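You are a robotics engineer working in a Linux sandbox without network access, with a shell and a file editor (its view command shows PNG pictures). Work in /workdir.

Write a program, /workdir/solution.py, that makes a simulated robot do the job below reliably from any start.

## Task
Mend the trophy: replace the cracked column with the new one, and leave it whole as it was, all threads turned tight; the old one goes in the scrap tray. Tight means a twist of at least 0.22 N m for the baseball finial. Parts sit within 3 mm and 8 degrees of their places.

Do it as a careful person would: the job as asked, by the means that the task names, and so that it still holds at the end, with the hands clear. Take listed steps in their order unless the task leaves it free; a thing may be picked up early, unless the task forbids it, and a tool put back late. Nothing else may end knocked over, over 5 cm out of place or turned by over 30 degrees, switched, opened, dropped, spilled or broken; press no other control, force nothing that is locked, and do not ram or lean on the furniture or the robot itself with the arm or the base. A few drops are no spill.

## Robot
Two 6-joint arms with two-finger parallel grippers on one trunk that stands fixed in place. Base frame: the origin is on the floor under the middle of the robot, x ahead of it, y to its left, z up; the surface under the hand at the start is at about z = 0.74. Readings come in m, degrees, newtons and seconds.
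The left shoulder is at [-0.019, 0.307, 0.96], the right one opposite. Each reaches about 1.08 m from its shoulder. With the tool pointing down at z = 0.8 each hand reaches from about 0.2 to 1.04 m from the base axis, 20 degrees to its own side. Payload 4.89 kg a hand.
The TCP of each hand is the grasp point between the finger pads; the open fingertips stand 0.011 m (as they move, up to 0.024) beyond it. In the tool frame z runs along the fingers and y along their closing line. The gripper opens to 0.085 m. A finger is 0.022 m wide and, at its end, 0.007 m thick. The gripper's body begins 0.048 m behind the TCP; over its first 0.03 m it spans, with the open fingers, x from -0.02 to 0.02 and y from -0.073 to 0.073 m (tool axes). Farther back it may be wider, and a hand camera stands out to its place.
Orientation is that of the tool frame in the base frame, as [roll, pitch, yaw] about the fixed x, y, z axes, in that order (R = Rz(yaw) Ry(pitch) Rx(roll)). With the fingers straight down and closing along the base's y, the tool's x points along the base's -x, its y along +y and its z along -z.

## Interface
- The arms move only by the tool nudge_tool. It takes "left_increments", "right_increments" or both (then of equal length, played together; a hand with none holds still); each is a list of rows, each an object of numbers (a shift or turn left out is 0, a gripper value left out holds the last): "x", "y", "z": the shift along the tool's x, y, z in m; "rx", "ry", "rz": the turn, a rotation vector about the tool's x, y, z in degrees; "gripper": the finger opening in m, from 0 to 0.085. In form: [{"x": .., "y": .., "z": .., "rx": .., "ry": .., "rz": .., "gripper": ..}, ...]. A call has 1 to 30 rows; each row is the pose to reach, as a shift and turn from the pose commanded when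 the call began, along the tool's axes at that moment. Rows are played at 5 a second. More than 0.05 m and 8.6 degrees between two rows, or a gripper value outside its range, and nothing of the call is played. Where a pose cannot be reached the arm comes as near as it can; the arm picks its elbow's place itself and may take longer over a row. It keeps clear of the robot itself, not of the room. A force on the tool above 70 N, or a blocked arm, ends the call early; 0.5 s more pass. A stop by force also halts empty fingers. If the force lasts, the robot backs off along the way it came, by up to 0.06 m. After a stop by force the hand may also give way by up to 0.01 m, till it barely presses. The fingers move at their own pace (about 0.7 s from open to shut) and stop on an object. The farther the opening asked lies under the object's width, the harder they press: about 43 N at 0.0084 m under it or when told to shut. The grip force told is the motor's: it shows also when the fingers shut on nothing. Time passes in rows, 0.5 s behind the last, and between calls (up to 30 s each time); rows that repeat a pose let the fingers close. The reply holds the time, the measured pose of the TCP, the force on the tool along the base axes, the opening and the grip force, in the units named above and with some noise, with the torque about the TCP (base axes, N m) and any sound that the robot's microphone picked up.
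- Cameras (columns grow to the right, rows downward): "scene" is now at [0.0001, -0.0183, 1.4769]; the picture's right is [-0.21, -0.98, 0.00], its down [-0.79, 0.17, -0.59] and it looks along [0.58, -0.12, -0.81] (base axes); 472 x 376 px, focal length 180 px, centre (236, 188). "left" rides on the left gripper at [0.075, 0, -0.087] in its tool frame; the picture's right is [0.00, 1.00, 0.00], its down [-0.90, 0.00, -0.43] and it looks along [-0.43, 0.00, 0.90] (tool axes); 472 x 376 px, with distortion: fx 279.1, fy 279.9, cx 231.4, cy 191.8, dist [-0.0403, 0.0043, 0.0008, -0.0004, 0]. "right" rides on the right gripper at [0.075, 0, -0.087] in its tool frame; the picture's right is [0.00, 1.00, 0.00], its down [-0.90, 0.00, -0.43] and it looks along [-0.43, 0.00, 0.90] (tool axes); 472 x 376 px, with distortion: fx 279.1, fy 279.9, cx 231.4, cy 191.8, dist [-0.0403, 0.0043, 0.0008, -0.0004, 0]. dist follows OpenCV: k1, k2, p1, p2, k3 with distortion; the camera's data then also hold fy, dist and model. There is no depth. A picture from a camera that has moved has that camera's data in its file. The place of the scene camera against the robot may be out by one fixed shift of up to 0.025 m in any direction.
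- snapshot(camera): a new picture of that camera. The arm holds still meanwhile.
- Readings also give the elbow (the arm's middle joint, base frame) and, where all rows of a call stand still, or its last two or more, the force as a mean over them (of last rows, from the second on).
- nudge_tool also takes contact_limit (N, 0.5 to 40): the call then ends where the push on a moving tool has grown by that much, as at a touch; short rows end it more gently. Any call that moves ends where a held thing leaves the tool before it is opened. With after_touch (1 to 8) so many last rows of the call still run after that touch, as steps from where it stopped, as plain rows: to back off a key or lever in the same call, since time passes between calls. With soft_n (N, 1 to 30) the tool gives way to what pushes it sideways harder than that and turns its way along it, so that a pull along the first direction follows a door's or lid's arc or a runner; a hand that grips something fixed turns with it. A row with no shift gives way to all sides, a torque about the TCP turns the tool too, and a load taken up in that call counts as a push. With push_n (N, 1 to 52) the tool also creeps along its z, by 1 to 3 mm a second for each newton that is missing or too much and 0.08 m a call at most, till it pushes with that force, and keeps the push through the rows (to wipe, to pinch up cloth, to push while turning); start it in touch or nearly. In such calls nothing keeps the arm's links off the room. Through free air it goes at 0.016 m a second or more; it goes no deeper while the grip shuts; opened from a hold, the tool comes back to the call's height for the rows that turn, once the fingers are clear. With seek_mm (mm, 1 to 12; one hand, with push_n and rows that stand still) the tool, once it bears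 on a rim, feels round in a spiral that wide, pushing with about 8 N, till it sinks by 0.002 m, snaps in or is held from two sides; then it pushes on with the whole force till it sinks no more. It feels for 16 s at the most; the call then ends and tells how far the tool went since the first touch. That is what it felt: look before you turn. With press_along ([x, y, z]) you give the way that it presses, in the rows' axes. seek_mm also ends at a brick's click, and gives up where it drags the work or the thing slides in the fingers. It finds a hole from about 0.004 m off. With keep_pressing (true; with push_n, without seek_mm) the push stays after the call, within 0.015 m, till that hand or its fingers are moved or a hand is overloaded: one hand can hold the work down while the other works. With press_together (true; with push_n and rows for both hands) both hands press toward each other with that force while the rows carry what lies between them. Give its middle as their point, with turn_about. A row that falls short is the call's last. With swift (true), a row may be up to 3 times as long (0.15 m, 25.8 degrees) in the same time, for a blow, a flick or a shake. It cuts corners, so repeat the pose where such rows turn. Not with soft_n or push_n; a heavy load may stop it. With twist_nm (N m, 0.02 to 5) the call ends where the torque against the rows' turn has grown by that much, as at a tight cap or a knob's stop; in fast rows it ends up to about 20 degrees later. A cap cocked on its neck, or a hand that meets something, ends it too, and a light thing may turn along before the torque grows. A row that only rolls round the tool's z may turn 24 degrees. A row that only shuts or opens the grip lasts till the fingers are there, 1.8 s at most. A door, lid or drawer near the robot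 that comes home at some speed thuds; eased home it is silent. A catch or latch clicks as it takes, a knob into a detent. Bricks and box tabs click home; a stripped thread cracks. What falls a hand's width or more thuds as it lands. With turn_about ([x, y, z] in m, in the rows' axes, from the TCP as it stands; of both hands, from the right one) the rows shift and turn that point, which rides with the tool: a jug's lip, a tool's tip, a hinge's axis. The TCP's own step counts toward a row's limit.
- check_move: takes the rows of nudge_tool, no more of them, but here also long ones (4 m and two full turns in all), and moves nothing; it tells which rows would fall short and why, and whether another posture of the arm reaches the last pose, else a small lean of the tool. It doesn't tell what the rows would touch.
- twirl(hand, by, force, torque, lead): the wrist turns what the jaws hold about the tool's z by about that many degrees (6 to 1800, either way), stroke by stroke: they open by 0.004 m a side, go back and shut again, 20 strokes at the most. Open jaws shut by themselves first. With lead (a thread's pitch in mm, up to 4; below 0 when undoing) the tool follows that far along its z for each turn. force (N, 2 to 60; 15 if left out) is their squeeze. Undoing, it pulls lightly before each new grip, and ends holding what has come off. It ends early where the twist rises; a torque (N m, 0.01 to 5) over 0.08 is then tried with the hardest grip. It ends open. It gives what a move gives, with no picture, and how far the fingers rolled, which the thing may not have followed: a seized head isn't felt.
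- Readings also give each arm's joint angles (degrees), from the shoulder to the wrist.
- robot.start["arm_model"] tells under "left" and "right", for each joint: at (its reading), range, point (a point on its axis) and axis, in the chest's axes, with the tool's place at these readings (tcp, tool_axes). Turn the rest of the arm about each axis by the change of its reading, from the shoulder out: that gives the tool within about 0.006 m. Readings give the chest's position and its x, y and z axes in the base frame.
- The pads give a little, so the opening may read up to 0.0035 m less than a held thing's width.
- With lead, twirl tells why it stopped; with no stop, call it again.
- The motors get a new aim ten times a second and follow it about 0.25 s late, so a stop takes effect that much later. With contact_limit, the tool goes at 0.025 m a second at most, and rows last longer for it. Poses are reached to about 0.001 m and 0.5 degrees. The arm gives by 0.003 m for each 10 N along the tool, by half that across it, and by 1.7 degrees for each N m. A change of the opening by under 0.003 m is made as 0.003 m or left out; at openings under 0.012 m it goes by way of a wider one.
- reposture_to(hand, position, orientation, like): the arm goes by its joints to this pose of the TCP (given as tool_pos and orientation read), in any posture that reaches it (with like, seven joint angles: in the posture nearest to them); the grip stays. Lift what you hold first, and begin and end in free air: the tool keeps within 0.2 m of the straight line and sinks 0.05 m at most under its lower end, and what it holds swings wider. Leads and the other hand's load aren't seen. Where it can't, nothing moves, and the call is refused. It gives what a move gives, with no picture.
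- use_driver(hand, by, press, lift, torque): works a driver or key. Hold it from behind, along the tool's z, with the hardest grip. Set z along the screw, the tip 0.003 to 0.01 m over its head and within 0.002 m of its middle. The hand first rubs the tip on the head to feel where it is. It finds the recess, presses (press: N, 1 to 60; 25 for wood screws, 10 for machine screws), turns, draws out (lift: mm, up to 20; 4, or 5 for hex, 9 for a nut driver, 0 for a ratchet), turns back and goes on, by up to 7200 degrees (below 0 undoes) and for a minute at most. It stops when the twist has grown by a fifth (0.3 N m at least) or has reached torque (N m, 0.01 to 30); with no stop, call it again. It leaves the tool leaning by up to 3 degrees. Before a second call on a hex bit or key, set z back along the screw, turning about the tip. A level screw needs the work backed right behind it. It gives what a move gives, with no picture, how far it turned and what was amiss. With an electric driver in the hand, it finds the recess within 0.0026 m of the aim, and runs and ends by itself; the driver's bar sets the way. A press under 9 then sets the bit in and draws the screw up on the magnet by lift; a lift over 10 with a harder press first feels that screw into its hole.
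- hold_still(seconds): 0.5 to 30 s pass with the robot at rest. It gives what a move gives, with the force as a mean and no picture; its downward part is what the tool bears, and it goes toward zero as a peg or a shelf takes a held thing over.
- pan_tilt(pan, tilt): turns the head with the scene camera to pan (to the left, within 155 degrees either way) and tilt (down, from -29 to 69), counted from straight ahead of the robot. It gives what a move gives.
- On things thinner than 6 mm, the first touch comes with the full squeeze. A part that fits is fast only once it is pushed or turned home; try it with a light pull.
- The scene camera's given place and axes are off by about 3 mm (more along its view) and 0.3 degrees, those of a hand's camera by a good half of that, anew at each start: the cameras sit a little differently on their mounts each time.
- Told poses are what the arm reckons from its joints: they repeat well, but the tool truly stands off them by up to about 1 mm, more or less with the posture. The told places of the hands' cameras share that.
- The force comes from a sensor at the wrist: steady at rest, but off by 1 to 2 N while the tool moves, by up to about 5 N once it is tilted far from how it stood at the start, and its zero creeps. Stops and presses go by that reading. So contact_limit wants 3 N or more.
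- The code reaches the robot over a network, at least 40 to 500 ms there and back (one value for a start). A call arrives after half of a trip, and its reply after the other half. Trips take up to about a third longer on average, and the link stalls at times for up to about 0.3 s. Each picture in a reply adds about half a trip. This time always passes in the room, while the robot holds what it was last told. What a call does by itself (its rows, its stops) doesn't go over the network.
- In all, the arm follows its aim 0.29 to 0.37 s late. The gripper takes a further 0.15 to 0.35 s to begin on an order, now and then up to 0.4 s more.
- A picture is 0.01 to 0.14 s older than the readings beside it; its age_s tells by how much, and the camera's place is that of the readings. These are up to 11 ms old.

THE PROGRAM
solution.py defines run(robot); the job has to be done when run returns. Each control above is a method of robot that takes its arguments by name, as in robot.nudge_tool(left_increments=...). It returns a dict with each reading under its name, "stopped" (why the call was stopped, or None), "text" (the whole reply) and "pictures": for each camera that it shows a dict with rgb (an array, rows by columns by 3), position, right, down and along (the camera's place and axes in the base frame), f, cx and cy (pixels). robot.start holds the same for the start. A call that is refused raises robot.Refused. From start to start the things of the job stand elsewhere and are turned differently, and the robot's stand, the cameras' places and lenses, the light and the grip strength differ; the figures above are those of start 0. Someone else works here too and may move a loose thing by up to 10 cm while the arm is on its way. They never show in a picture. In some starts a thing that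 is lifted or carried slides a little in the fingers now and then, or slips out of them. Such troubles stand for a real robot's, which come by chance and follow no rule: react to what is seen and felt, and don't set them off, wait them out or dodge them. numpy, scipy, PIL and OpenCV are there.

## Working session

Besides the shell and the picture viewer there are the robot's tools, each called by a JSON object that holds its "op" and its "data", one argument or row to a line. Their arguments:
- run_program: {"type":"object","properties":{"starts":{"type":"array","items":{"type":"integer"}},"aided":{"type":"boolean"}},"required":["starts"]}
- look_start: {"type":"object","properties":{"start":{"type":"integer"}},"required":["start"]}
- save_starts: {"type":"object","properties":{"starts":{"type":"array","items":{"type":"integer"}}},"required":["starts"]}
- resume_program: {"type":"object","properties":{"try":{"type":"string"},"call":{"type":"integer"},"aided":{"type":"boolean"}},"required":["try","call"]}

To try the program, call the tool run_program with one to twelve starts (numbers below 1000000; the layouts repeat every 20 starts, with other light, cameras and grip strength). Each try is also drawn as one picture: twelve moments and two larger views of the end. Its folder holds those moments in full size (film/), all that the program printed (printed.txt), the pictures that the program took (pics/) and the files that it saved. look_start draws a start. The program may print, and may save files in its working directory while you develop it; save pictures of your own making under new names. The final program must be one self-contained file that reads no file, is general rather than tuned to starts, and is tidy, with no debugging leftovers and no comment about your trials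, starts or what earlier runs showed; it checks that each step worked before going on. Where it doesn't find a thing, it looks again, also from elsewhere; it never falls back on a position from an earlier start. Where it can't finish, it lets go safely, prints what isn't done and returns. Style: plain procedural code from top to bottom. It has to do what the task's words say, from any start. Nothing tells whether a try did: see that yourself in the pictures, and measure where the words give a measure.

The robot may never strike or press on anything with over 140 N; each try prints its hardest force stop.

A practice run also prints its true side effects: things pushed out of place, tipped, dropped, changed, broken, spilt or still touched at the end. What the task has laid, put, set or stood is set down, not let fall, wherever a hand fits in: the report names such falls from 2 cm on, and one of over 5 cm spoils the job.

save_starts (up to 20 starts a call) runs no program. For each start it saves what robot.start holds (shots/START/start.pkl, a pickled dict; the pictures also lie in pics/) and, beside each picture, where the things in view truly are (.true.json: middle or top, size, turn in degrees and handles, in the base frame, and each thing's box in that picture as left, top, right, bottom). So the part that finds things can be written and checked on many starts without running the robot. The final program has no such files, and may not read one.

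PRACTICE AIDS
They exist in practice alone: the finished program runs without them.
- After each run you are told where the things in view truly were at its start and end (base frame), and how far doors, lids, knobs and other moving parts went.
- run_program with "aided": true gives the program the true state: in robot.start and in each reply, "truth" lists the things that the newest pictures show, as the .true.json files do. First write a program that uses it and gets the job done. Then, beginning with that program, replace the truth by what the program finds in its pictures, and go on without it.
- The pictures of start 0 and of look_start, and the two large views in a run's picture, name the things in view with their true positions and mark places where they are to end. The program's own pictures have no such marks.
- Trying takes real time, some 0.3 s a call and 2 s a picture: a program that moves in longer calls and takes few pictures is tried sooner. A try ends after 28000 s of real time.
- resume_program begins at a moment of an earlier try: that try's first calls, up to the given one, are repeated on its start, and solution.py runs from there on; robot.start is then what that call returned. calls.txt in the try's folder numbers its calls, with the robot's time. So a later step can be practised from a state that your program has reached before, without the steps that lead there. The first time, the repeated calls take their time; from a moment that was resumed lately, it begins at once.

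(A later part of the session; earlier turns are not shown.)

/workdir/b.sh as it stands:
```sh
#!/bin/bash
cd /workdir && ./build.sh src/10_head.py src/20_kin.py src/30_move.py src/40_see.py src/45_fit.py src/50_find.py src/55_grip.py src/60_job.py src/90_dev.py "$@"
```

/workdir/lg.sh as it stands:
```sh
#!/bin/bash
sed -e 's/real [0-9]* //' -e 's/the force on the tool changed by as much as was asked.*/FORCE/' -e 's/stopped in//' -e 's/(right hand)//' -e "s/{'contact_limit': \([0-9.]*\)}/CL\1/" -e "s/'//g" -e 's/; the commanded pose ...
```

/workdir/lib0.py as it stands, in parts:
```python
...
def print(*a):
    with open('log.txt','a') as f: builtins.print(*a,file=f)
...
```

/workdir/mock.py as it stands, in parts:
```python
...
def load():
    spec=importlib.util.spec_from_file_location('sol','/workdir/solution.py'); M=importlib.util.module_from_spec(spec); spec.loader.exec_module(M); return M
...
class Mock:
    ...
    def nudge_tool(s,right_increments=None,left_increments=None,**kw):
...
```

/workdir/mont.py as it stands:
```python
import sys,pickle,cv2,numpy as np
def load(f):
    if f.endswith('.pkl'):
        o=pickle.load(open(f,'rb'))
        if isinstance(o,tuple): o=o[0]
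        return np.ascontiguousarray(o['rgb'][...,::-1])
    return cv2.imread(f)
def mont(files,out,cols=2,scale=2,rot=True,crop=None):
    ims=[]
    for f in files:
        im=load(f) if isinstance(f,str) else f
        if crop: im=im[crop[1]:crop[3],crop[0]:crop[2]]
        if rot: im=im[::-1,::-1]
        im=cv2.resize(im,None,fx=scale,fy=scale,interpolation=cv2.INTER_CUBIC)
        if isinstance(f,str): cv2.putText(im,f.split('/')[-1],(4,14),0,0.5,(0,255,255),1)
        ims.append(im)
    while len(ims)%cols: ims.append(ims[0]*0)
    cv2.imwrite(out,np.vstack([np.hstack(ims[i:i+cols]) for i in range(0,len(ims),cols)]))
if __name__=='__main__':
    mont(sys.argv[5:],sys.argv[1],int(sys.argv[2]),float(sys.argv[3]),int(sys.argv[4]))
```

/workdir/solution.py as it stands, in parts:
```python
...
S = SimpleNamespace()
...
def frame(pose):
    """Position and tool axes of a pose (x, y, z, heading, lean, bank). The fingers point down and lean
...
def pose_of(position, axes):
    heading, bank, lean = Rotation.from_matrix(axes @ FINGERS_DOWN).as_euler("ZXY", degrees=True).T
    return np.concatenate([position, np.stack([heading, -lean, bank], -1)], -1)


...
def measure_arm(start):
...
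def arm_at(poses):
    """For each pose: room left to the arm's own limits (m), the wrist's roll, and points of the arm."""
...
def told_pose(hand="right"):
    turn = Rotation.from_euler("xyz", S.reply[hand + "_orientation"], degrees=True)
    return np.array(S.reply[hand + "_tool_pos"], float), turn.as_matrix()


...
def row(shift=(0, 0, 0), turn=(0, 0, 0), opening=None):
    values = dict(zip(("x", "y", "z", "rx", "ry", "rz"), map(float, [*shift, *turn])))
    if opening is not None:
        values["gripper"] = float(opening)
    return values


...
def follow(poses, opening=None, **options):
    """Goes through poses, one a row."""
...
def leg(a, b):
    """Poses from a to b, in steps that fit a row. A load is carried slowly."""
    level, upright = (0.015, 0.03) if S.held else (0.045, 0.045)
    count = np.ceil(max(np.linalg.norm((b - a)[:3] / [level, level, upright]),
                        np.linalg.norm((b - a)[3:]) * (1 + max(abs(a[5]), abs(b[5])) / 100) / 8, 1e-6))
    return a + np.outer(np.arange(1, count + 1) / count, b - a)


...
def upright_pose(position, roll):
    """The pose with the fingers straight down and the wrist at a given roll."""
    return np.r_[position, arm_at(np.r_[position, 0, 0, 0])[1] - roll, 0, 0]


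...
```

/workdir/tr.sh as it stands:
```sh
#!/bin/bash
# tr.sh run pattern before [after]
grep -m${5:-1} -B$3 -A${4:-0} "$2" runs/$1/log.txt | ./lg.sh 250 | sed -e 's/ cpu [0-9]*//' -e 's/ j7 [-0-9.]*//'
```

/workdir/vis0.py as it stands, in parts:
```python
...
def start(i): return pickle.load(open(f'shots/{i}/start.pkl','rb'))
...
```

```bash
cd /workdir; awk '/TROUBLE the finial is not/{c++} c>=1' runs/011_start27/log.txt | grep -v "^route\|look_at.travel" | head -34 | ./lg.sh 200; echo ======; grep -B22 -A12 "TROUBLE the finial is not" runs/011_start28/log.txt | grep -v "^route\|look_at.travel" | ./lg.sh 220;  grep "= .*finial" runs/011_start28/log.txt | cut -c1-100 | sed -n '8,30p' | tail -14
```

```text
TROUBLE the finial is not where it was
  play 637.2 feel.shift_by 7 {z: -0.0248} CL15 | [0.5293, -0.1302, 0.8797] [23.0, -0.1, -0.1] F [-0.2, -0.2, -1.1] T [0.02, -0.02, -0.03] w 0.0612 j7 -5.3 err [0.8, -0.5, -0.3] 
LOOK 076_regroup.look_at_right_none cpu 29
on_rod finial [-2.3, -2.2, 3.7] 0.19419999420642853 0.2791
see_trophy [0.0165, 0.1494] 0.8274000287055969 1.4414
LOOK 077_search.look_at_right_none cpu 29
LOOK 078_inspect.look_at_right_none cpu 30
LOOK 079_inspect.look_at_right_none cpu 30
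identify finial [0.3471, 0.0461, 0.7625] 83.1 0.7457 0.47189998626708984 0.6544
LOOK 080_inspect.look_at_right_none cpu 34
LOOK 081_inspect.look_at_right_none cpu 34
identify finial [0.4034, 0.0694, 0.7607] 61.7 0.7379 0.6313999891281128 0.8528
plan_grip finial 823.1 [0.4, 0.1, 0.8, 28.0, 30.1, -17.6] 0.0351 0.0611 False
  play 673.7 fetch.travel 9 {x: -0.0293, y: 0.0971, z: 0.027, rx: 36.6175, ry: -1.305, rz: 39.8395, gripper: 0.0611}  | [0.3417, 0.0674, 0.846] [27.8, 30.3, -17.5] F [-0.6, -1.9, 0.0] T [0.2, -0.09, 0
LOOK 082_fetch.check_loose_right_none cpu 38
see_part finial [0.0, 0.0, 0.0] 0.0 0.0
TROUBLE the finial is not where it was
  play 676.7 feel.shift_by 9 {x: -0.0164, y: -0.0102, z: -0.028} CL15 | [0.3417, 0.0671, 0.8797] [27.9, 30.2, -17.5] F [-0.5, -1.9, -0.2] T [0.2, -0.12, 0.12] w 0.0612 j7 20.2 err [0.0, -0.3, -0.3] 
LOOK 083_regroup.look_at_right_none cpu 38
on_rod finial [-2.4, -2.3, 4.1] 0.2092999964952469 0.2791
see_trophy [-0.0918, 0.323] 0.8258000016212463 1.4421
LOOK 084_search.look_at_right_none cpu 38
LOOK 085_inspect.look_at_right_none cpu 39
LOOK 086_inspect.look_at_right_none cpu 39
identify finial [0.4709, -0.127, 0.7639] 0.2918 0.7398 0.8985999822616577 1.8083
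plan_grip finial 90.7 [0.5, -0.1, 0.8, 30.0, 0.0, 0.0] 0.0351 0.0611 True
  play 699.2 fetch.travel 7 {x: -0.0344, y: 0.0066, z: 0.0187, rx: 8.7488, ry: 18.7447, rz: 49.5156, gripper: 0.0611}  | [0.4707, -0.1266, 0.8545] [30.0, -0.0, -0.0] F [-0.2, -0.8, -0.5] T [0.13, -0.0
LOOK 087_fetch.check_loose_right_none cpu 43
see_part finial [0.2281, 0.2819, -0.0] 0.901199996471405 1.7422
  play 700.7 trim.shift_by 1 {x: -0.0003, y: -0.0003, z: -0.0005}  | [0.4717, -0.1273, 0.8555] [30.1, 0.1, 0.1] F [0.2, -0.5, -0.7] T [0.07, 0.05, -0.01] w 0.0612 j7 -10.1 err [0.5, -0.3, 0.2] 
  play 702.0 fetch.shift_by 2 {z: 0.032}  | [0.4715, -0.1273, 0.8231] [30.1, 0.1, 0.1] F [-0.2, -0.9, -0.2] T [0.13, -0.03, 0.0] w 0.0612 j7 -10.1 err [0.3, -0.3, -0.2] 
  play 705.5 feel.shift_by 13 {y: 0.0007, z: 0.0481} CL6 | [0.471, -0.1266, 0.7751] [30.1, 0.1, 0.1] F [-0.3, -0.5, 0.2] T [0.07, -0.02, 0.0] w 0.0612 j7 -10.0 err [0.2, -0.2, -0.1] 
LOOK 088_fetch.check_loose_right_none cpu 43
see_part finial [-0.5059, -0.5427, 0.0] 0.7526999711990356 1.6711
======
  play 544.8 feel.shift_by 4 {y: 0.0001, z: 0.0132} CL5 | [0.5351, -0.0682, 0.9408] [59.4, 0.1, -0.5] F [0.5, -1.1, 1.4] T [0.15, 0.09, 0.01] w 0.0564 j7 -35.9 err [0.2, -0.6, 0.0] STOP  row 4 : FORCE
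      = disc [0.535, -0.068, 0.866] y-49.0 t0; urn [0.535, -0.068, 0.923] y-121.0 t0
  play 546.2 put_on.open_to 1 {gripper: 0.0844}  | [0.5351, -0.0682, 0.9408] [59.4, 0.1, -0.5] F [0.61, -1.04, 0.5] T [0.15, 0.09, 0.02] w 0.0852 j7 -35.9 err [0.2, -0.6, 0.0] 
  play 548.0 put_on.shift_by 5 {x: -0.0002, y: -0.0007, z: -0.086}  | [0.5344, -0.0675, 1.0267] [59.4, 0.2, -0.5] F [-0.1, -0.8, -0.2] T [0.12, -0.02, 0.0] w 0.0852 j7 -35.8 err [-0.5, 0.1, -0.1] 
LOOK 068_mount.check_trophy_right_none cpu 27
see_trophy [0.3787, 0.2191] 0.7996000051498413 1.4684
on_rod urn [0.247, 0.14, -0.0] 1.0 1.8598
handles 0.0 9.6
STEP mounting the finial
plan_grip finial 3.6 [0.4, -0.0, 0.8, 41.9, 0.0, 0.0] 0.0351 0.0611 True
  play 551.1 fetch.travel 9 {x: 0.0231, y: 0.1558, z: 0.1706, rx: -0.4156, ry: 0.1787, rz: 17.4571, gripper: 0.0611}  | [0.39, -0.0082, 0.8555] [42.1, -0.3, -0.1] F [-0.1, -0.2, 0.3] T [0.05, -0.02, 0.01] w 0.0612 j7 -5.
LOOK 069_fetch.check_loose_right_none cpu 27
see_part finial [-0.2778, -0.1438, -0.0] 0.8227999806404114 1.8147
  play 552.5 trim.shift_by 1 {x: 0.0002, y: -0.0003, z: 0.0005}  | [0.3902, -0.0089, 0.8548] [42.1, -0.3, -0.1] F [-0.5, -0.1, -0.1] T [0.03, -0.09, -0.01] w 0.0612 j7 -5.5 err [-0.1, -0.3, 0.1] 
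  play 553.7 fetch.shift_by 2 {z: 0.032}  | [0.3905, -0.0085, 0.8221] [42.1, -0.3, -0.1] F [0.2, -0.2, 0.3] T [0.05, 0.02, 0.0] w 0.0612 j7 -5.5 err [0.2, 0.1, -0.6] 
      = finial [0.379, 0.066, 0.757] y-19.0 t79
  play 556.9 feel.shift_by 12 {x: 0.0002, y: 0.0003, z: 0.0471} CL6 | [0.3904, -0.0086, 0.7756] [42.1, -0.3, -0.1] F [-0.1, -0.3, 0.6] T [0.04, -0.01, 0.02] w 0.0612 j7 -5.5 err [0.5, 0.1, 0.0] 
      = finial [0.382, 0.066, 0.756] y-30.0 t81
LOOK 070_fetch.check_loose_right_none cpu 27
see_part finial [-13.6, 13.6, -0.0] 0.08100000023841858 0.1394
TROUBLE the finial is not where it was
  play 563.4 feel.shift_by 27 {x: 0.0005, y: -0.0002, z: -0.1044} CL15 | [0.3896, -0.0094, 0.8798] [42.1, -0.3, -0.1] F [0.5, -0.6, -0.9] T [0.08, 0.08, -0.02] w 0.0612 j7 -5.5 err [-0.8, -0.8, -0.2] 
LOOK 071_regroup.look_at_right_none cpu 27
on_rod finial [2.0535, -2.0952, 0.5866] 0.3312999904155731 0.37
see_trophy [-0.4426, -0.0936] 0.824999988079071 1.3792
LOOK 072_search.look_at_right_none cpu 28
LOOK 073_inspect.look_at_right_none cpu 28
      = finial [0.535, -0.069, 0.975] y-156.0 t0
      = finial [0.535, -0.069, 0.976] y174.0 t0
      = finial [0.536, -0.069, 0.976] y174.0 t0
      = base [0.535, -0.068, 0.849] y-121.0 t0; disc [0.535, -0.068, 0.866] y-120.0 t0; riser [0.535
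      = finial [0.535, -0.068, 0.978] y114.0 t0
      = finial [0.535, -0.068, 0.979] y84.0 t0
      = finial [0.535, -0.068, 0.981] y84.0 t0
      = finial [0.535, -0.068, 0.982] y84.0 t0
      = finial [0.535, -0.068, 0.983] y84.0 t0
      = finial [0.535, -0.068, 1.009] y84.0 t0
      = finial [0.536, -0.068, 1.008] y84.0 t0
      = finial [0.387, -0.024, 0.802] y-59.0 t0
      = finial [0.387, -0.009, 0.803] y-64.0 t0
      = finial [0.39, -0.008, 0.783] y-64.0 t1
```

```bash
cd /workdir; for s in 20 21 22 23 24 25 26 27 28 29 30 32; do grep "^identify" runs/011_start$s/log.txt | awk -v s=$s '{printf "%s ",s; for(i=2;i<=NF-2;i++) printf "%s ",$i; printf "%.2f %.2f\n",$(NF-1),$NF}'; done; d=runs/011_start27; python3 mont.py my/m.png 3 1 0 $d/075*.pkl $d/077*.pkl $d/080*.pkl $d/081*.pkl runs/011_start21/037*.pkl runs/011_start21/064*.pkl
```

```text
20 new column [0.5105, -0.4327, 0.7748] 0.1808 0.7397 0.80 1.41
20 urn [0.5457, -0.4545, 0.7636] 63.6 0.7394 0.64 1.30
20 urn [0.5432, -0.4556, 0.7624] 68.3 0.7383 0.86 1.57
20 new column [0.5492, -0.3855, 0.7594] 89.6 0.7382 0.82 1.60
21 new column [0.5292, -0.001, 0.7754] 0.3266 0.7403 0.80 1.39
21 marble disc [0.4955, 0.3337, 0.7685] 86.5 0.7393 0.08 0.14
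21 marble disc [0.8502, 0.5758, 0.747] 0.0 0.74 0.00 0.00
21 marble disc [0.8483, -0.7601, 0.7662] 80.6 0.7368 0.29 0.35
21 marble disc [0.4946, 0.5049, 0.778] 47.7 0.7529 0.15 0.29
21 marble disc [0.2349, -0.3263, 0.7674] 52.8 0.7411 0.18 0.22
21 marble disc [0.9873, -0.809, 0.7689] 90.0 0.74 0.00 0.02
21 marble disc [0.8813, 0.5164, 0.7597] 22.9 0.7426 0.56 0.69
21 marble disc [0.7198, -0.6259, 0.7693] 75.0 0.74 0.00 0.00
21 marble disc [0.589, -0.4408, 0.7694] 71.8 0.7402 0.09 0.10
21 marble disc [0.3137, -0.1209, 0.7669] 94.4 0.7376 0.50 0.77
21 marble disc [0.3112, -0.0877, 0.7703] 68.9 0.7414 0.46 0.62
22 new column [0.3945, -0.3953, 0.7746] 0.41 0.7395 0.79 1.33
22 cup riser [0.3615, 0.0702, 0.753] 0.437 0.7398 0.88 1.69
23 new column [0.3529, -0.3705, 0.7749] 0.2486 0.7399 0.82 1.31
23 new column [0.444, -0.3359, 0.7595] 90.2 0.7385 0.89 1.62
24 new column [0.5731, -0.4283, 0.7751] 0.2716 0.74 0.80 1.33
25 new column [0.4485, -0.0923, 0.7748] 0.2283 0.7398 0.75 1.43
26 new column [0.4299, -0.2611, 0.7747] 0.0699 0.7397 0.85 1.30
27 new column [0.4744, -0.2567, 0.7754] 0.8184 0.7401 0.81 1.68
27 column ring [0.5862, -0.0016, 0.7458] 0.5176 0.7396 0.93 1.84
27 finial [0.3471, 0.0461, 0.7625] 83.1 0.7457 0.47 0.65
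27 finial [0.4034, 0.0694, 0.7607] 61.7 0.7379 0.63 0.85
27 finial [0.4709, -0.127, 0.7639] 0.2918 0.7398 0.90 1.81
28 new column [0.3675, -0.2919, 0.7747] 0.2819 0.7396 0.84 1.34
28 finial [0.3819, 0.0657, 0.7571] 79.2 0.7399 0.86 1.83
29 new column [0.3339, -0.2411, 0.7751] 0.3446 0.74 0.85 1.36
29 marble disc [0.227, 0.0565, 0.7622] 61.4 0.7341 0.34 0.47
29 marble disc [0.3896, 0.038, 0.747] 0.0464 0.7399 0.74 1.35
29 marble disc [0.2319, -0.4381, 0.7707] 73.5 0.7415 0.23 0.25
29 marble disc [0.3255, -0.8882, 0.7707] 96.6 0.7414 0.25 0.27
29 marble disc [0.2537, -0.3584, 0.767] 91.0 0.738 0.38 0.42
29 marble disc [0.2249, -0.0994, 0.7635] 45.9 0.739 0.29 0.37
29 marble disc [0.5274, -0.1923, 0.7678] 92.5 0.7387 0.13 0.17
30 new column [0.4401, -0.2515, 0.7749] 0.0959 0.7398 0.83 1.34
32 new column [0.1469, -0.6723, 0.7608] 96.4 0.7363 0.23 0.26
32 new column [0.2166, 0.2509, 0.775] 0.0 0.74 0.00 0.00
32 new column [0.547, -0.1416, 0.7696] 86.7 0.7467 0.71 1.84
32 new column [0.5426, -0.1463, 0.7749] 0.4159 0.7397 0.74 1.31
```

View /workdir/my/m.png

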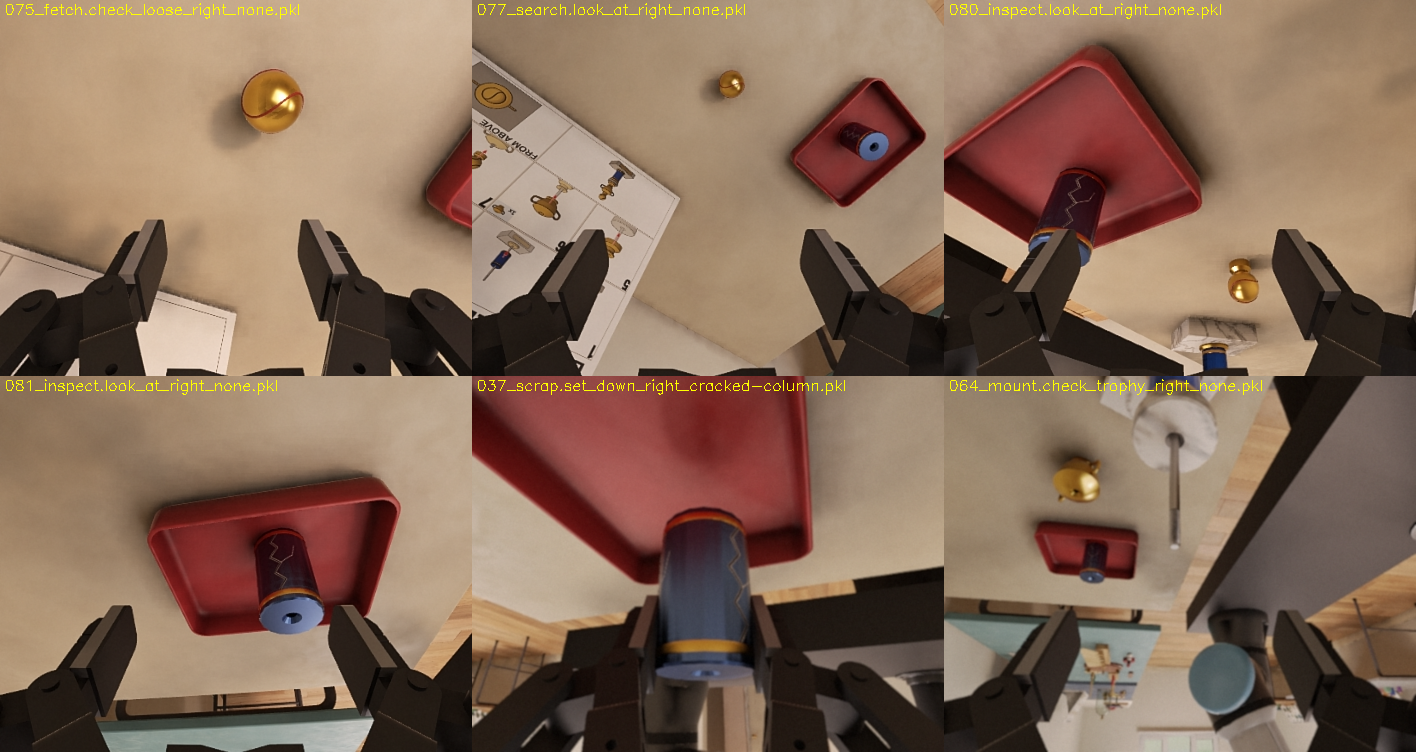

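```bash
cd /workdir; ./tr.sh 011_start20 "TROUBLE the fingers missed" 17 0 | cut -c1-230; grep -h "^plan_grip" runs/011_start20/log.txt | head -5; echo; ./tr.sh 011_start32 "TROUBLE the fingers missed" 16 | cut -c1-200;  ./tr.sh 011_start32 "STEP mounting the cup" 0 14 | cut -c1-250; d=runs/011_start20; ls $d | grep -n "inspect\|check_loose" | tr '\n' ' '; ls runs/011_start32 | grep "inspect" | tr '\n' ' '
```

```text
LOOK 019_inspect.look_at_right_none
identify urn [0.5457, -0.4545, 0.7636] 63.6 0.7394 0.6421999931335449 1.3036
handles 59.0 5.2
plan_grip urn 849.3 [0.6, -0.4, 0.8, 38.0, -33.6, -0.7] 0.0565 0.0825 False
route 7 0
  play 236.0 fetch.travel 7 {x: -0.0863, y: 0.005, z: 0.0544, rx: 0.3431, ry: 53.6523, rz: 2.2155, gripper: 0.0825}  | [0.5984, -0.4125, 0.8455] [38.1, -33.6, -0.7] F [-0.5, -1.5, 0.9] T [0.19, -0.12, -0.07] w 0.0853 err [-0.2, -0
LOOK 020_fetch.check_loose_right_none
see_part urn [0.7647, -0.1858, 0.0338] 0.5307000279426575 1.0846
handles 2.0 2.6715
  play 238.2 trim.shift_by 1 {x: -0.0005, y: -0.0002, z: -0.0009}  | [0.5995, -0.4114, 0.8462] [38.1, -33.6, -0.7] F [-0.6, -1.5, 0.7] T [0.19, -0.11, -0.05] w 0.0853 err [0.1, 0.4, -0.0] 
  play 239.5 fetch.shift_by 2 {z: 0.032}  | [0.5855, -0.4228, 0.8192] [38.1, -33.6, -0.7] F [-0.1, -0.7, 0.6] T [0.11, -0.05, -0.01] w 0.0853 err [-0.1, 0.1, -0.4] 
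  play 242.9 feel.shift_by 13 {x: 0.0003, y: -0.0003, z: 0.0481} CL6 | [0.5652, -0.4399, 0.7795] [38.1, -33.6, -0.7] F [-0.2, -1.5, 0.5] T [0.18, -0.05, -0.06] w 0.0853 err [0.2, 0.2, -0.2] 
LOOK 021_fetch.check_loose_right_none
see_part urn [-0.0577, 0.6249, 0.0073] 0.5166000127792358 1.1066
handles -13.0 1.7675
  play 245.2 grasp.close_to 2 {gripper: 0.0445}  | [0.5656, -0.4402, 0.7806] [38.2, -33.7, -0.7] F [-0.07, -0.74, 2.92] T [0.18, -0.08, -0.07] w 0.0493 err [0.6, -0.1, 0.9] 
      = new column [0.507, -0.43, 0.775] y21.0 t0; urn [0.544, -0.456, 0.762] y98.0 t68
TROUBLE the fingers missed the urn
plan_grip urn 849.3 [0.6, -0.4, 0.8, 38.0, -33.6, -0.7] 0.0565 0.0825 False
plan_grip urn 582.2 [0.6, -0.4, 0.8, 20.1, -28.1, 7.3] 0.0565 0.0825 False
plan_grip urn 336.3 [0.5, -0.0, 0.8, 41.3, 0.0, 0.0] 0.0565 0.0825 True
plan_grip new column 13.9 [0.5, -0.4, 0.8, 40.0, 35.0, 0.0] 0.0418 0.0678 True
plan_grip new column 101164.2 [0.5, -0.4, 0.8, 26.2, 29.6, 0.0] 0.0418 0.0678 False

      = base [0.439, -0.163, 0.852] y-79.0 t3; column ring [0.439, -0.163, 0.856] y-79.0 t3; disc [0.439, -0.163, 0.869] y-79.0 t3; riser [0.439, -0.162, 0.889] y-79.0 t3; urn [0.438, -0.16, 0.926] y-
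  play 96.5 twists.roll_by 1 {rz: -8.0}  | [0.4311, -0.1694, 0.9694] [-117.4, -19.4, 6.1] F [3.4, -2.4, 8.2] T [0.13, 0.24, -0.1] w 0.0293 err [1.0, -0.9, 4.4] 
      | stops so far: 1
      = base [0.444, -0.156, 0.853] y-66.0 t3; column ring [0.444, -0.156, 0.856] y-66.0 t3; disc [0.444, -0.156, 0.869] y-66.0 t3; riser [0.443, -0.155, 0.889] y-66.0 t3; urn [0.441, -0.155, 0.926] y
  play 97.4 unscrew.let_go_finial 1 {z: -0.0025}  | [0.4305, -0.1702, 0.9694] [-117.3, -19.3, 6.2] F [3.3, -1.7, 3.8] T [0.11, 0.18, -0.09] w 0.0293 err [1.0, -1.1, 2.1] 
      | stops so far: 1
      = disc [0.443, -0.156, 0.869] y-66.0 t3; riser [0.442, -0.156, 0.889] y-66.0 t3; finial [0.437, -0.155, 0.974] y-86.0 t3
  play 99.9 let_go_finial.open_to 1 {gripper: 0.048}  | [0.4312, -0.1715, 0.9689] [-117.6, -19.4, 5.8] F [1.35, -0.17, -1.12] T [-0.17, -0.04, -0.06] w 0.0481 err [1.7, -2.4, 1.6] 
      | stops so far: 1
      = base [0.449, -0.157, 0.849] y-67.0 t0; column ring [0.449, -0.158, 0.853] y-66.0 t0; disc [0.45, -0.158, 0.866] y-66.0 t0; riser [0.45, -0.158, 0.886] y-66.0 t0; urn [0.45, -0.157, 0.923] y-66
  play 101.0 trim.shift_by 2 {x: 0.006, y: -0.0029, z: -0.0121}  | [0.4259, -0.166, 0.9795] [-116.9, -18.8, 6.8] F [2.5, -1.3, -2.3] T [-0.11, 0.03, -0.1] w 0.0484 err [-2.3, 2.0, -2.5] 
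      | stops so far: 1
      = base [0.448, -0.154, 0.851] y-67.0 t2; column ring [0.448, -0.154, 0.855] y-66.0 t2; disc [0.448, -0.154, 0.868] y-66.0 t2; riser [0.448, -0.153, 0.888] y-66.0 t2; urn [0.447, -0.152, 0.925] y
  play 102.7 grip_finial.close_to 2 {gripper: 0.0231}  | [0.4257, -0.1658, 0.9807] [-117.0, -18.7, 6.8] F [1.91, -2.01, -1.08] T [-0.1, -0.06, -0.07] w 0.0235 err [-2.5, 2.2, -1.3] 
      | stops so far: 1
      = base [0.446, -0.151, 0.853] y-67.0 t4; column ring [0.446, -0.15, 0.857] y-67.0 t4; disc [0.446, -0.149, 0.87] y-66.0 t4; riser [0.445, -0.148, 0.89] y-66.0 t4; urn [0.445, -0.146, 0.927] y-66
TROUBLE the fingers missed the finial
STEP mounting the cup riser
plan_grip cup riser 3.6 [0.3, -0.0, 0.8, 20.7, 35.0, 0.0] 0.0396 0.0656 True
route 7 0
  play 574.4 fetch.travel 7 {x: 0.2662, y: 0.1257, z: 0.0318, rx: -11.7692, ry: -0.3942, rz: -16.9397, gripper: 0.0656}  | [0.2397, -0.0319, 0.8332] [20.3, 35.2, 0.0] F [-0.3, 0.7, -2.3] T [-0.06, -0.24, -0.08] w 0.0661 err [0.2, 0.2, 0.1] 
      | stops so far: 1
LOOK 073_fetch.check_loose_right_none
see_part cup riser [-0.329, 0.0244, -0.0] 0.8852999806404114 1.7624
  play 575.4 trim.shift_by 1 {x: 0.0005, z: -0.0002}  | [0.2398, -0.0319, 0.8332] [20.4, 35.1, 0.2] F [-0.1, 0.5, -2.1] T [-0.04, -0.21, -0.06] w 0.0661 err [0.7, 0.3, 0.2] 
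      | stops so far: 1
  play 576.5 fetch.shift_by 2 {z: 0.032}  | [0.2565, -0.025, 0.8066] [20.4, 35.1, 0.2] F [0.1, 0.9, -2.1] T [-0.09, -0.16, -0.06] w 0.0661 err [0.2, 0.7, -0.2] 
      | stops so far: 1
  play 579.0 feel.shift_by 12 {x: 0.0002, y: -0.0004, z: 0.0476} CL6 | [0.2724, -0.0196, 0.7823] [20.4, 35.1, 0.2] F [0.0, 0.7, -1.1] T [-0.09, -0.1, -0.04] w 0.0661 err [-9.5, -3.0, 14.5] 
      | right hand out of reach, approached as far as the arm can: row 9 (row 9: the arm would meet the robots body; short by 0.006 m and 0.0 degrees)
      | stops so far: 1
LOOK 074_fetch.check_loose_right_none
6:006_inspect.look_at_right_none.pkl 7:007_inspect.look_at_right_none.pkl 18:018_inspect.look_at_right_none.pkl 19:019_inspect.look_at_right_none.pkl 20:020_fetch.check_loose_right_none.pkl 21:021_fetch.check_loose_right_none.pkl 24:024_inspect.look_at_right_none.pkl 25:025_inspect.look_at_right_none.pkl 26:026_fetch.check_loose_right_none.pkl 27:027_fetch.check_loose_right_none.pkl 31:031_fetch.check_loose_right_none.pkl 32:032_fetch.check_loose_right_none.pkl 61:061_fetch.check_loose_right_none.pkl 62:062_fetch.check_loose_right_none.pkl 66:066_inspect.look_at_right_none.pkl 67:067_inspect.look_at_right_none.pkl 006_inspect.look_at_right_none.pkl 007_inspect.look_at_right_none.pkl 008_inspect.look_at_right_none.pkl 009_inspect.look_at_right_none.pkl 011_inspect.look_at_right_none.pkl 012_inspect.look_at_right_none.pkl 053_inspect.look_at_right_none.pkl 054_inspect.look_at_right_none.pkl 
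```

```bash
cd /workdir; sed -n '/STEP taking off the finial/,$p' runs/011_start32/log.txt | grep -v "^      =" | head -24 | ./lg.sh 330; echo; grep -h "      | " runs/011_*/log.txt | sed -e 's/[0-9.]\+/N/g' | cut -c1-150 | sort | uniq -c | sort -rn | head -20; grep -c "out of reach" runs/011_*/log.txt | tr '\n' ' '
```

```text
STEP taking off the finial
route 17 0.0014
  play 48.7 lower_over_finial.travel 17 {x: 0.0405, y: 0.1, z: -0.1802, rx: 15.5097, ry: 15.9462, rz: 87.5682, gripper: 0.06}  | [0.1812, -0.5822, 0.8913] [44.3, 20.1, -0.2] F [0.0, 0.6, -1.0] T [-0.08, -0.06, -0.03] w 0.0603 j7 -156.1 err [-248.4, -416.5, -138.7] 
      | right hand out of reach, approached as far as the arm can: row 1 (row 1: the arm would meet the robots body; short by 0.039 m and 0.0 degrees)
LOOK 013_lower_over_finial.check_trophy_right_none cpu 11
see_trophy [-1.3947, -2.3059] 0.7666000127792358 1.1073
  play 54.4 trim.shift_by 30 {x: 0.0016, y: -0.4762, z: 0.0762}  | [0.4476, -0.8275, 0.8363] [44.4, 20.0, -0.2] F [-0.2, 0.2, -1.1] T [-0.02, -0.09, -0.02] w 0.0603 j7 -114.1 err [0.0, 0.0, 0.0] STOP  row 25 : the arm was blocked (hand on something outside)
      | the right wrist leant on something, up to 22 N
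      | stops so far: 1
  play 82.1 feel.shift_by 30 {x: -0.4712, y: 0.484, z: 0.0148} CL6 | [0.4269, -0.1686, 0.9832] [44.5, 19.9, -0.4] F [-1.9, -1.8, -1.6] T [-0.16, 0.01, 0.07] w 0.0603 j7 -32.1 err [-1.3, -0.6, 1.2] 
      | stops so far: 1
  play 84.6 grip_finial.roll_by 9 {rz: 192.1}  | [0.4267, -0.1684, 0.9837] [-147.2, -19.7, -4.1] F [-2.4, -1.6, -2.1] T [-0.14, -0.06, 0.04] w 0.06 j7 160.2 err [-1.5, -0.4, 1.7] 
      | stops so far: 1
  play 85.9 grip_finial.open_to 1 {gripper: 0.042}  | [0.427, -0.1669, 0.9837] [-147.3, -19.6, -4.1] F [-1.64, 1.78, -1.21] T [-0.12, -0.06, -0.03] w 0.0429 j7 160.5 err [-1.2, 1.1, 1.7] 
      | stops so far: 1
  play 87.0 trim.shift_by 2 {x: -0.0032, y: 0.0023, z: 0.0101}  | [0.4284, -0.1682, 0.9743] [-147.1, -19.7, -4.3] F [-1.4, 3.9, 1.8] T [-0.09, 0.0, 0.0] w 0.0429 j7 159.8 err [-1.0, 1.0, 3.0] 
      | stops so far: 1
  play 88.8 grip_finial.shift_by 6 {x: -0.004, y: 0.0008, z: 0.0113} CL8 | [0.4278, -0.1681, 0.9678] [-147.2, -19.7, -4.7] F [-1.7, 1.7, -0.1] T [0.05, 0.05, 0.03] w 0.0429 j7 159.9 err [-1.6, 1.1, 0.0] STOP  row 6 : FORCE
      | stops so far: 1
  play 91.0 grip_finial.close_to 2 {gripper: 0.0231}  | [0.4287, -0.1676, 0.9709] [-147.4, -20.1, -4.7] F [-2.11, 5.63, 5.31] T [0.2, 0.13, -0.06] w 0.0313 j7 160.1 err [-0.7, 1.6, 3.1] 
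      | stops so far: 1
  play 92.1 clear_away.unscrew 2 {z: 0.003}  | [0.4294, -0.1667, 0.9709] [-147.2, -20.0, -4.7] F [-2.6, 7.3, 12.8] T [0.05, 0.09, -0.07] w 0.0313 j7 160.1 err [-0.7, 1.8, 5.9] 

    816       | stops so far: N
    322       | hardest press of base, trunk or arm so far: N N
    142       | stopped in row N (right hand): the force on the tool changed by as much as was asked; the commanded pose now lies on the row's line, as far al
    116       | stops so far: N, the hardest at N N
     64       | right hand out of reach, approached as far as the arm can: row N (row N: the arm would meet the robot's body; short by N m and N degrees)
     10       | stopped in row N (right hand): the torque grew by the amount asked; the commanded pose is now the measured one
      8       | stopped in row N (right hand): the held thing left the tool; the commanded pose is now the measured one
      5       | stopped in row N (right hand): the force on the tool passed its limit at N N (the readings are from after the stop); the commanded pose is now
      3       | the right forearm leant on something, up to N N
      3       | stopped in row N (right hand): the arm was blocked (forearm on something outside); the commanded pose is now the measured one
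      3       | heard: thud
      1       | the right wrist leant on something, up to N N
      1       | stopped in row N (right hand): the arm was blocked (hand on something outside); the commanded pose is now the measured one
runs/011_start20/log.txt:0 runs/011_start21/log.txt:0 runs/011_start22/log.txt:0 runs/011_start23/log.txt:0 runs/011_start24/log.txt:0 runs/011_start25/log.txt:0 runs/011_start26/log.txt:0 runs/011_start27/log.txt:0 runs/011_start28/log.txt:0 runs/011_start29/log.txt:0 runs/011_start30/log.txt:0 runs/011_start32/log.txt:64 
```

```bash
cd /workdir; grep -l check_move explore*.py; grep -n -B3 -A12 "check_move" explore5.py explore4.py | head -70; ls runs/005_start3 runs/006_start3 | grep -v "pkl$\|png$" | head -20; cat t_kin.py | head -30
```

```text
explore5.py
explore5.py-21-                rows.append(dict(zip(['x','y','z','rx','ry','rz'],map(float,[*d,*rv])))); poses.append((p,R))
explore5.py-22-            row(0.6,dl/2,th/2,1.1); row(0.6,dl,th,z)
explore5.py-23-            for rad in np.arange(0.5,0.21,-0.015): row(rad,dl,th,z)
explore5.py:24:            r=robot.check_move(right_increments=rows)
explore5.py-25-            if first: print(r); first=False
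explore5.py-26-            res.append((az,th,z,dl,poses,r['text']))
explore5.py-27-    pickle.dump(res,open('cm.pkl','wb'))
explore5.py-28-    print(robot.hold_still(seconds=0.5)['clock'])
runs/005_start3:
calls.txt
film
log.txt
pics
printed.txt
solution.py

runs/006_start3:
calls.txt
film
log.txt
pics
printed.txt
solution.py
import pickle,time
exec(''.join(open(f'src/{n}.py').read() for n in ('10_head','20_kin','30_move')))
import kin0,vis0
st=vis0.start(3); S.arm=measure_arm(st); print(S.arm)
m=st['arm_model']['right']
for pose in [(0.4462,-0.1615,0.9,20,35),(0.463,-0.532,0.767,20,35),(0.452,-0.16,0.94,82,0),(0.4047,0.2346,0.804,45,35),(0.5,0,0.9,-70,35),(0.3933,-0.1809,0.9682,20,51)]:
    p,R=frame(pose); q=kin0.ik(m,p,R,m['at'])
    print(q.round(1),[np.round(v,3) for v in arm_at(np.array(pose))[:2]],(arm_at(np.array(pose))[2][2]-kin0.fk(m,q)[2][3]).round(3),pose_of(p,R))
```

```bash
cd /workdir; cat explore5.py; head -c 1500 runs/006_start3/printed.txt; python3 - <<'E'
import pickle,glob
f=glob.glob('runs/00[56]*/cm.pkl'); print(f)
res=pickle.load(open(f[0],'rb')); print(len(res))
for r in res[:3]+res[100:102]: print(r[:4],r[5][:900],'\n')
E
```

```text
def run(robot):
    init(robot)
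    move('left',[0.40,0.52,1.2])
    print(G.last['text'])
    r=robot.pan_tilt(pan=-10,tilt=50); print(r['text'],list(r['pictures']) if 'pictures' in r else None)
    B=np.array([0.06,-0.42]); res=[]
    move('right',[0.6,-0.3,1.1],down(0))
    p0,R0=G.cmd['right']
    first=True
    for az in (-10,50):
      for th in (0,35,-50):
        for z in (0.77,0.9,1.03):
          for dl in (0,-50,50,-100,100,-150,150):
            if th==0 and dl not in (0,100,-100): continue
            rows=[];poses=[]
            def row(rad,dl_,th_,z_):
                a=np.radians(az)
                p=np.array([*(B+rad*np.array([np.cos(a),np.sin(a)])),z_])
                R=down(az-np.degrees(np.arcsin(0.134/rad))+dl_,th_)
                rv=Rot.from_matrix(R0.T@R).as_rotvec(degrees=True); d=R0.T@(p-p0)
                rows.append(dict(zip(['x','y','z','rx','ry','rz'],map(float,[*d,*rv])))); poses.append((p,R))
            row(0.6,dl/2,th/2,1.1); row(0.6,dl,th,z)
            for rad in np.arange(0.5,0.21,-0.015): row(rad,dl,th,z)
            r=robot.check_move(right_increments=rows)
            if first: print(r); first=False
            res.append((az,th,z,dl,poses,r['text']))
    pickle.dump(res,open('cm.pkl','wb'))
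    print(robot.hold_still(seconds=0.5)['clock'])
['runs/006_start3/cm.pkl']
102
(-10, 0, 0.77, 0) right hand would fall short: row 19, 20, 21, 22 (row 19: the arm would meet the robot's body; short by 0.013 m and 2.0 degrees; no clear posture reaches the last pose from here; it does with the tool turned by [1.0, 15.0, 0.0] degrees about the base axes) 

(-10, 0, 0.77, -100) right hand would fall short: row 19, 20, 21, 22 (row 19: the arm would meet the robot's body; short by 0.013 m and 2.0 degrees; another posture of the arm reaches the last pose) 

(-10, 0, 0.77, 100) right hand would fall short: row 19, 20, 21, 22 (row 19: the arm would meet the robot's body; short by 0.013 m and 2.0 degrees; another posture of the arm reaches the last pose) 

(50, -50, 1.03, -150) right hand would fall short: row 16, 17, 18, 19, 20, 21, 22 (row 16: the arm can't take that pose from this posture; short by 0.016 m and 1.0 degrees; no clear posture reaches the last pose from here; it does with the tool turned by [-14.0, -13.0, -23.0] degrees about the base axes) 

(50, -50, 1.03, 150) right hand would fall short: row 2, 3, 4, 5, 6, 7, 8, 9, 10, 11 (row 2: joint 6 at its end (1 is at the shoulder); short by 0.008 m and 31.0 degrees; another posture of the arm reaches the last pose) 
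```

```bash
cd /workdir; cp solution.py old/sol_011.py; cat > x6.py <<'E'

def run(robot):
    import pickle,time
    S.robot,S.reply=robot,robot.start; S.arm=measure_arm(robot.start); S.held=None
    position, axes = told_pose("left")
    shift = axes.T @ (np.array([0.40, 0.50, 1.20]) - position)
    count = int(np.ceil(np.linalg.norm(shift) / 0.045))
    S.reply = S.robot.nudge_tool(left_increments=[row(shift * (i + 1) / count) for i in range(count)])
    S.aim=told_pose(); follow(leg(pose_of(*S.aim),np.array([0.6,-0.2,1.15,0,0,0.])))
    p0,R0=S.aim; here=pose_of(p0,R0); res=[]; t=time.time()
    rng=np.random.default_rng(int(abs(robot.start["right_tool_pos"][0])*1e5))
    while len(res)<400 and time.time()-t<500:
        y,z,lean,bank=rng.uniform(-0.7,0.4),rng.uniform(0.76,1.15),rng.choice([0,35,35,rng.uniform(-65,45),rng.uniform(-65,45)]),rng.choice([0,0,rng.uniform(-30,30)])
        h=upright_pose([0.35,y,z],rng.uniform(-140,140))[3]
        poses=np.array([[x,y,z,h,lean,bank] for x in np.arange(0.55,0.14,-0.015)])[:27]
        room,roll,_=arm_at(poses)
        if room[0]<0.02 or np.abs(roll).max()>170: continue
        poses=np.vstack([here+np.array([[1/3],[2/3]])*(poses[0]-here),poses])
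        rows=[row(R0.T@(p-p0),Rotation.from_matrix(R0.T@a).as_rotvec(degrees=True)) for p,a in zip(*frame(poses))]
        try: r=robot.check_move(right_increments=rows)
        except robot.Refused as e: print(e); continue
        if not res: print({k:v for k,v in r.items()})
        res.append((poses,r["text"]))
    pickle.dump(res,open("cm.pkl","wb")); print(len(res),time.time()-t)
E
./b.sh x6.py
```

```text
1646 solution.py
```

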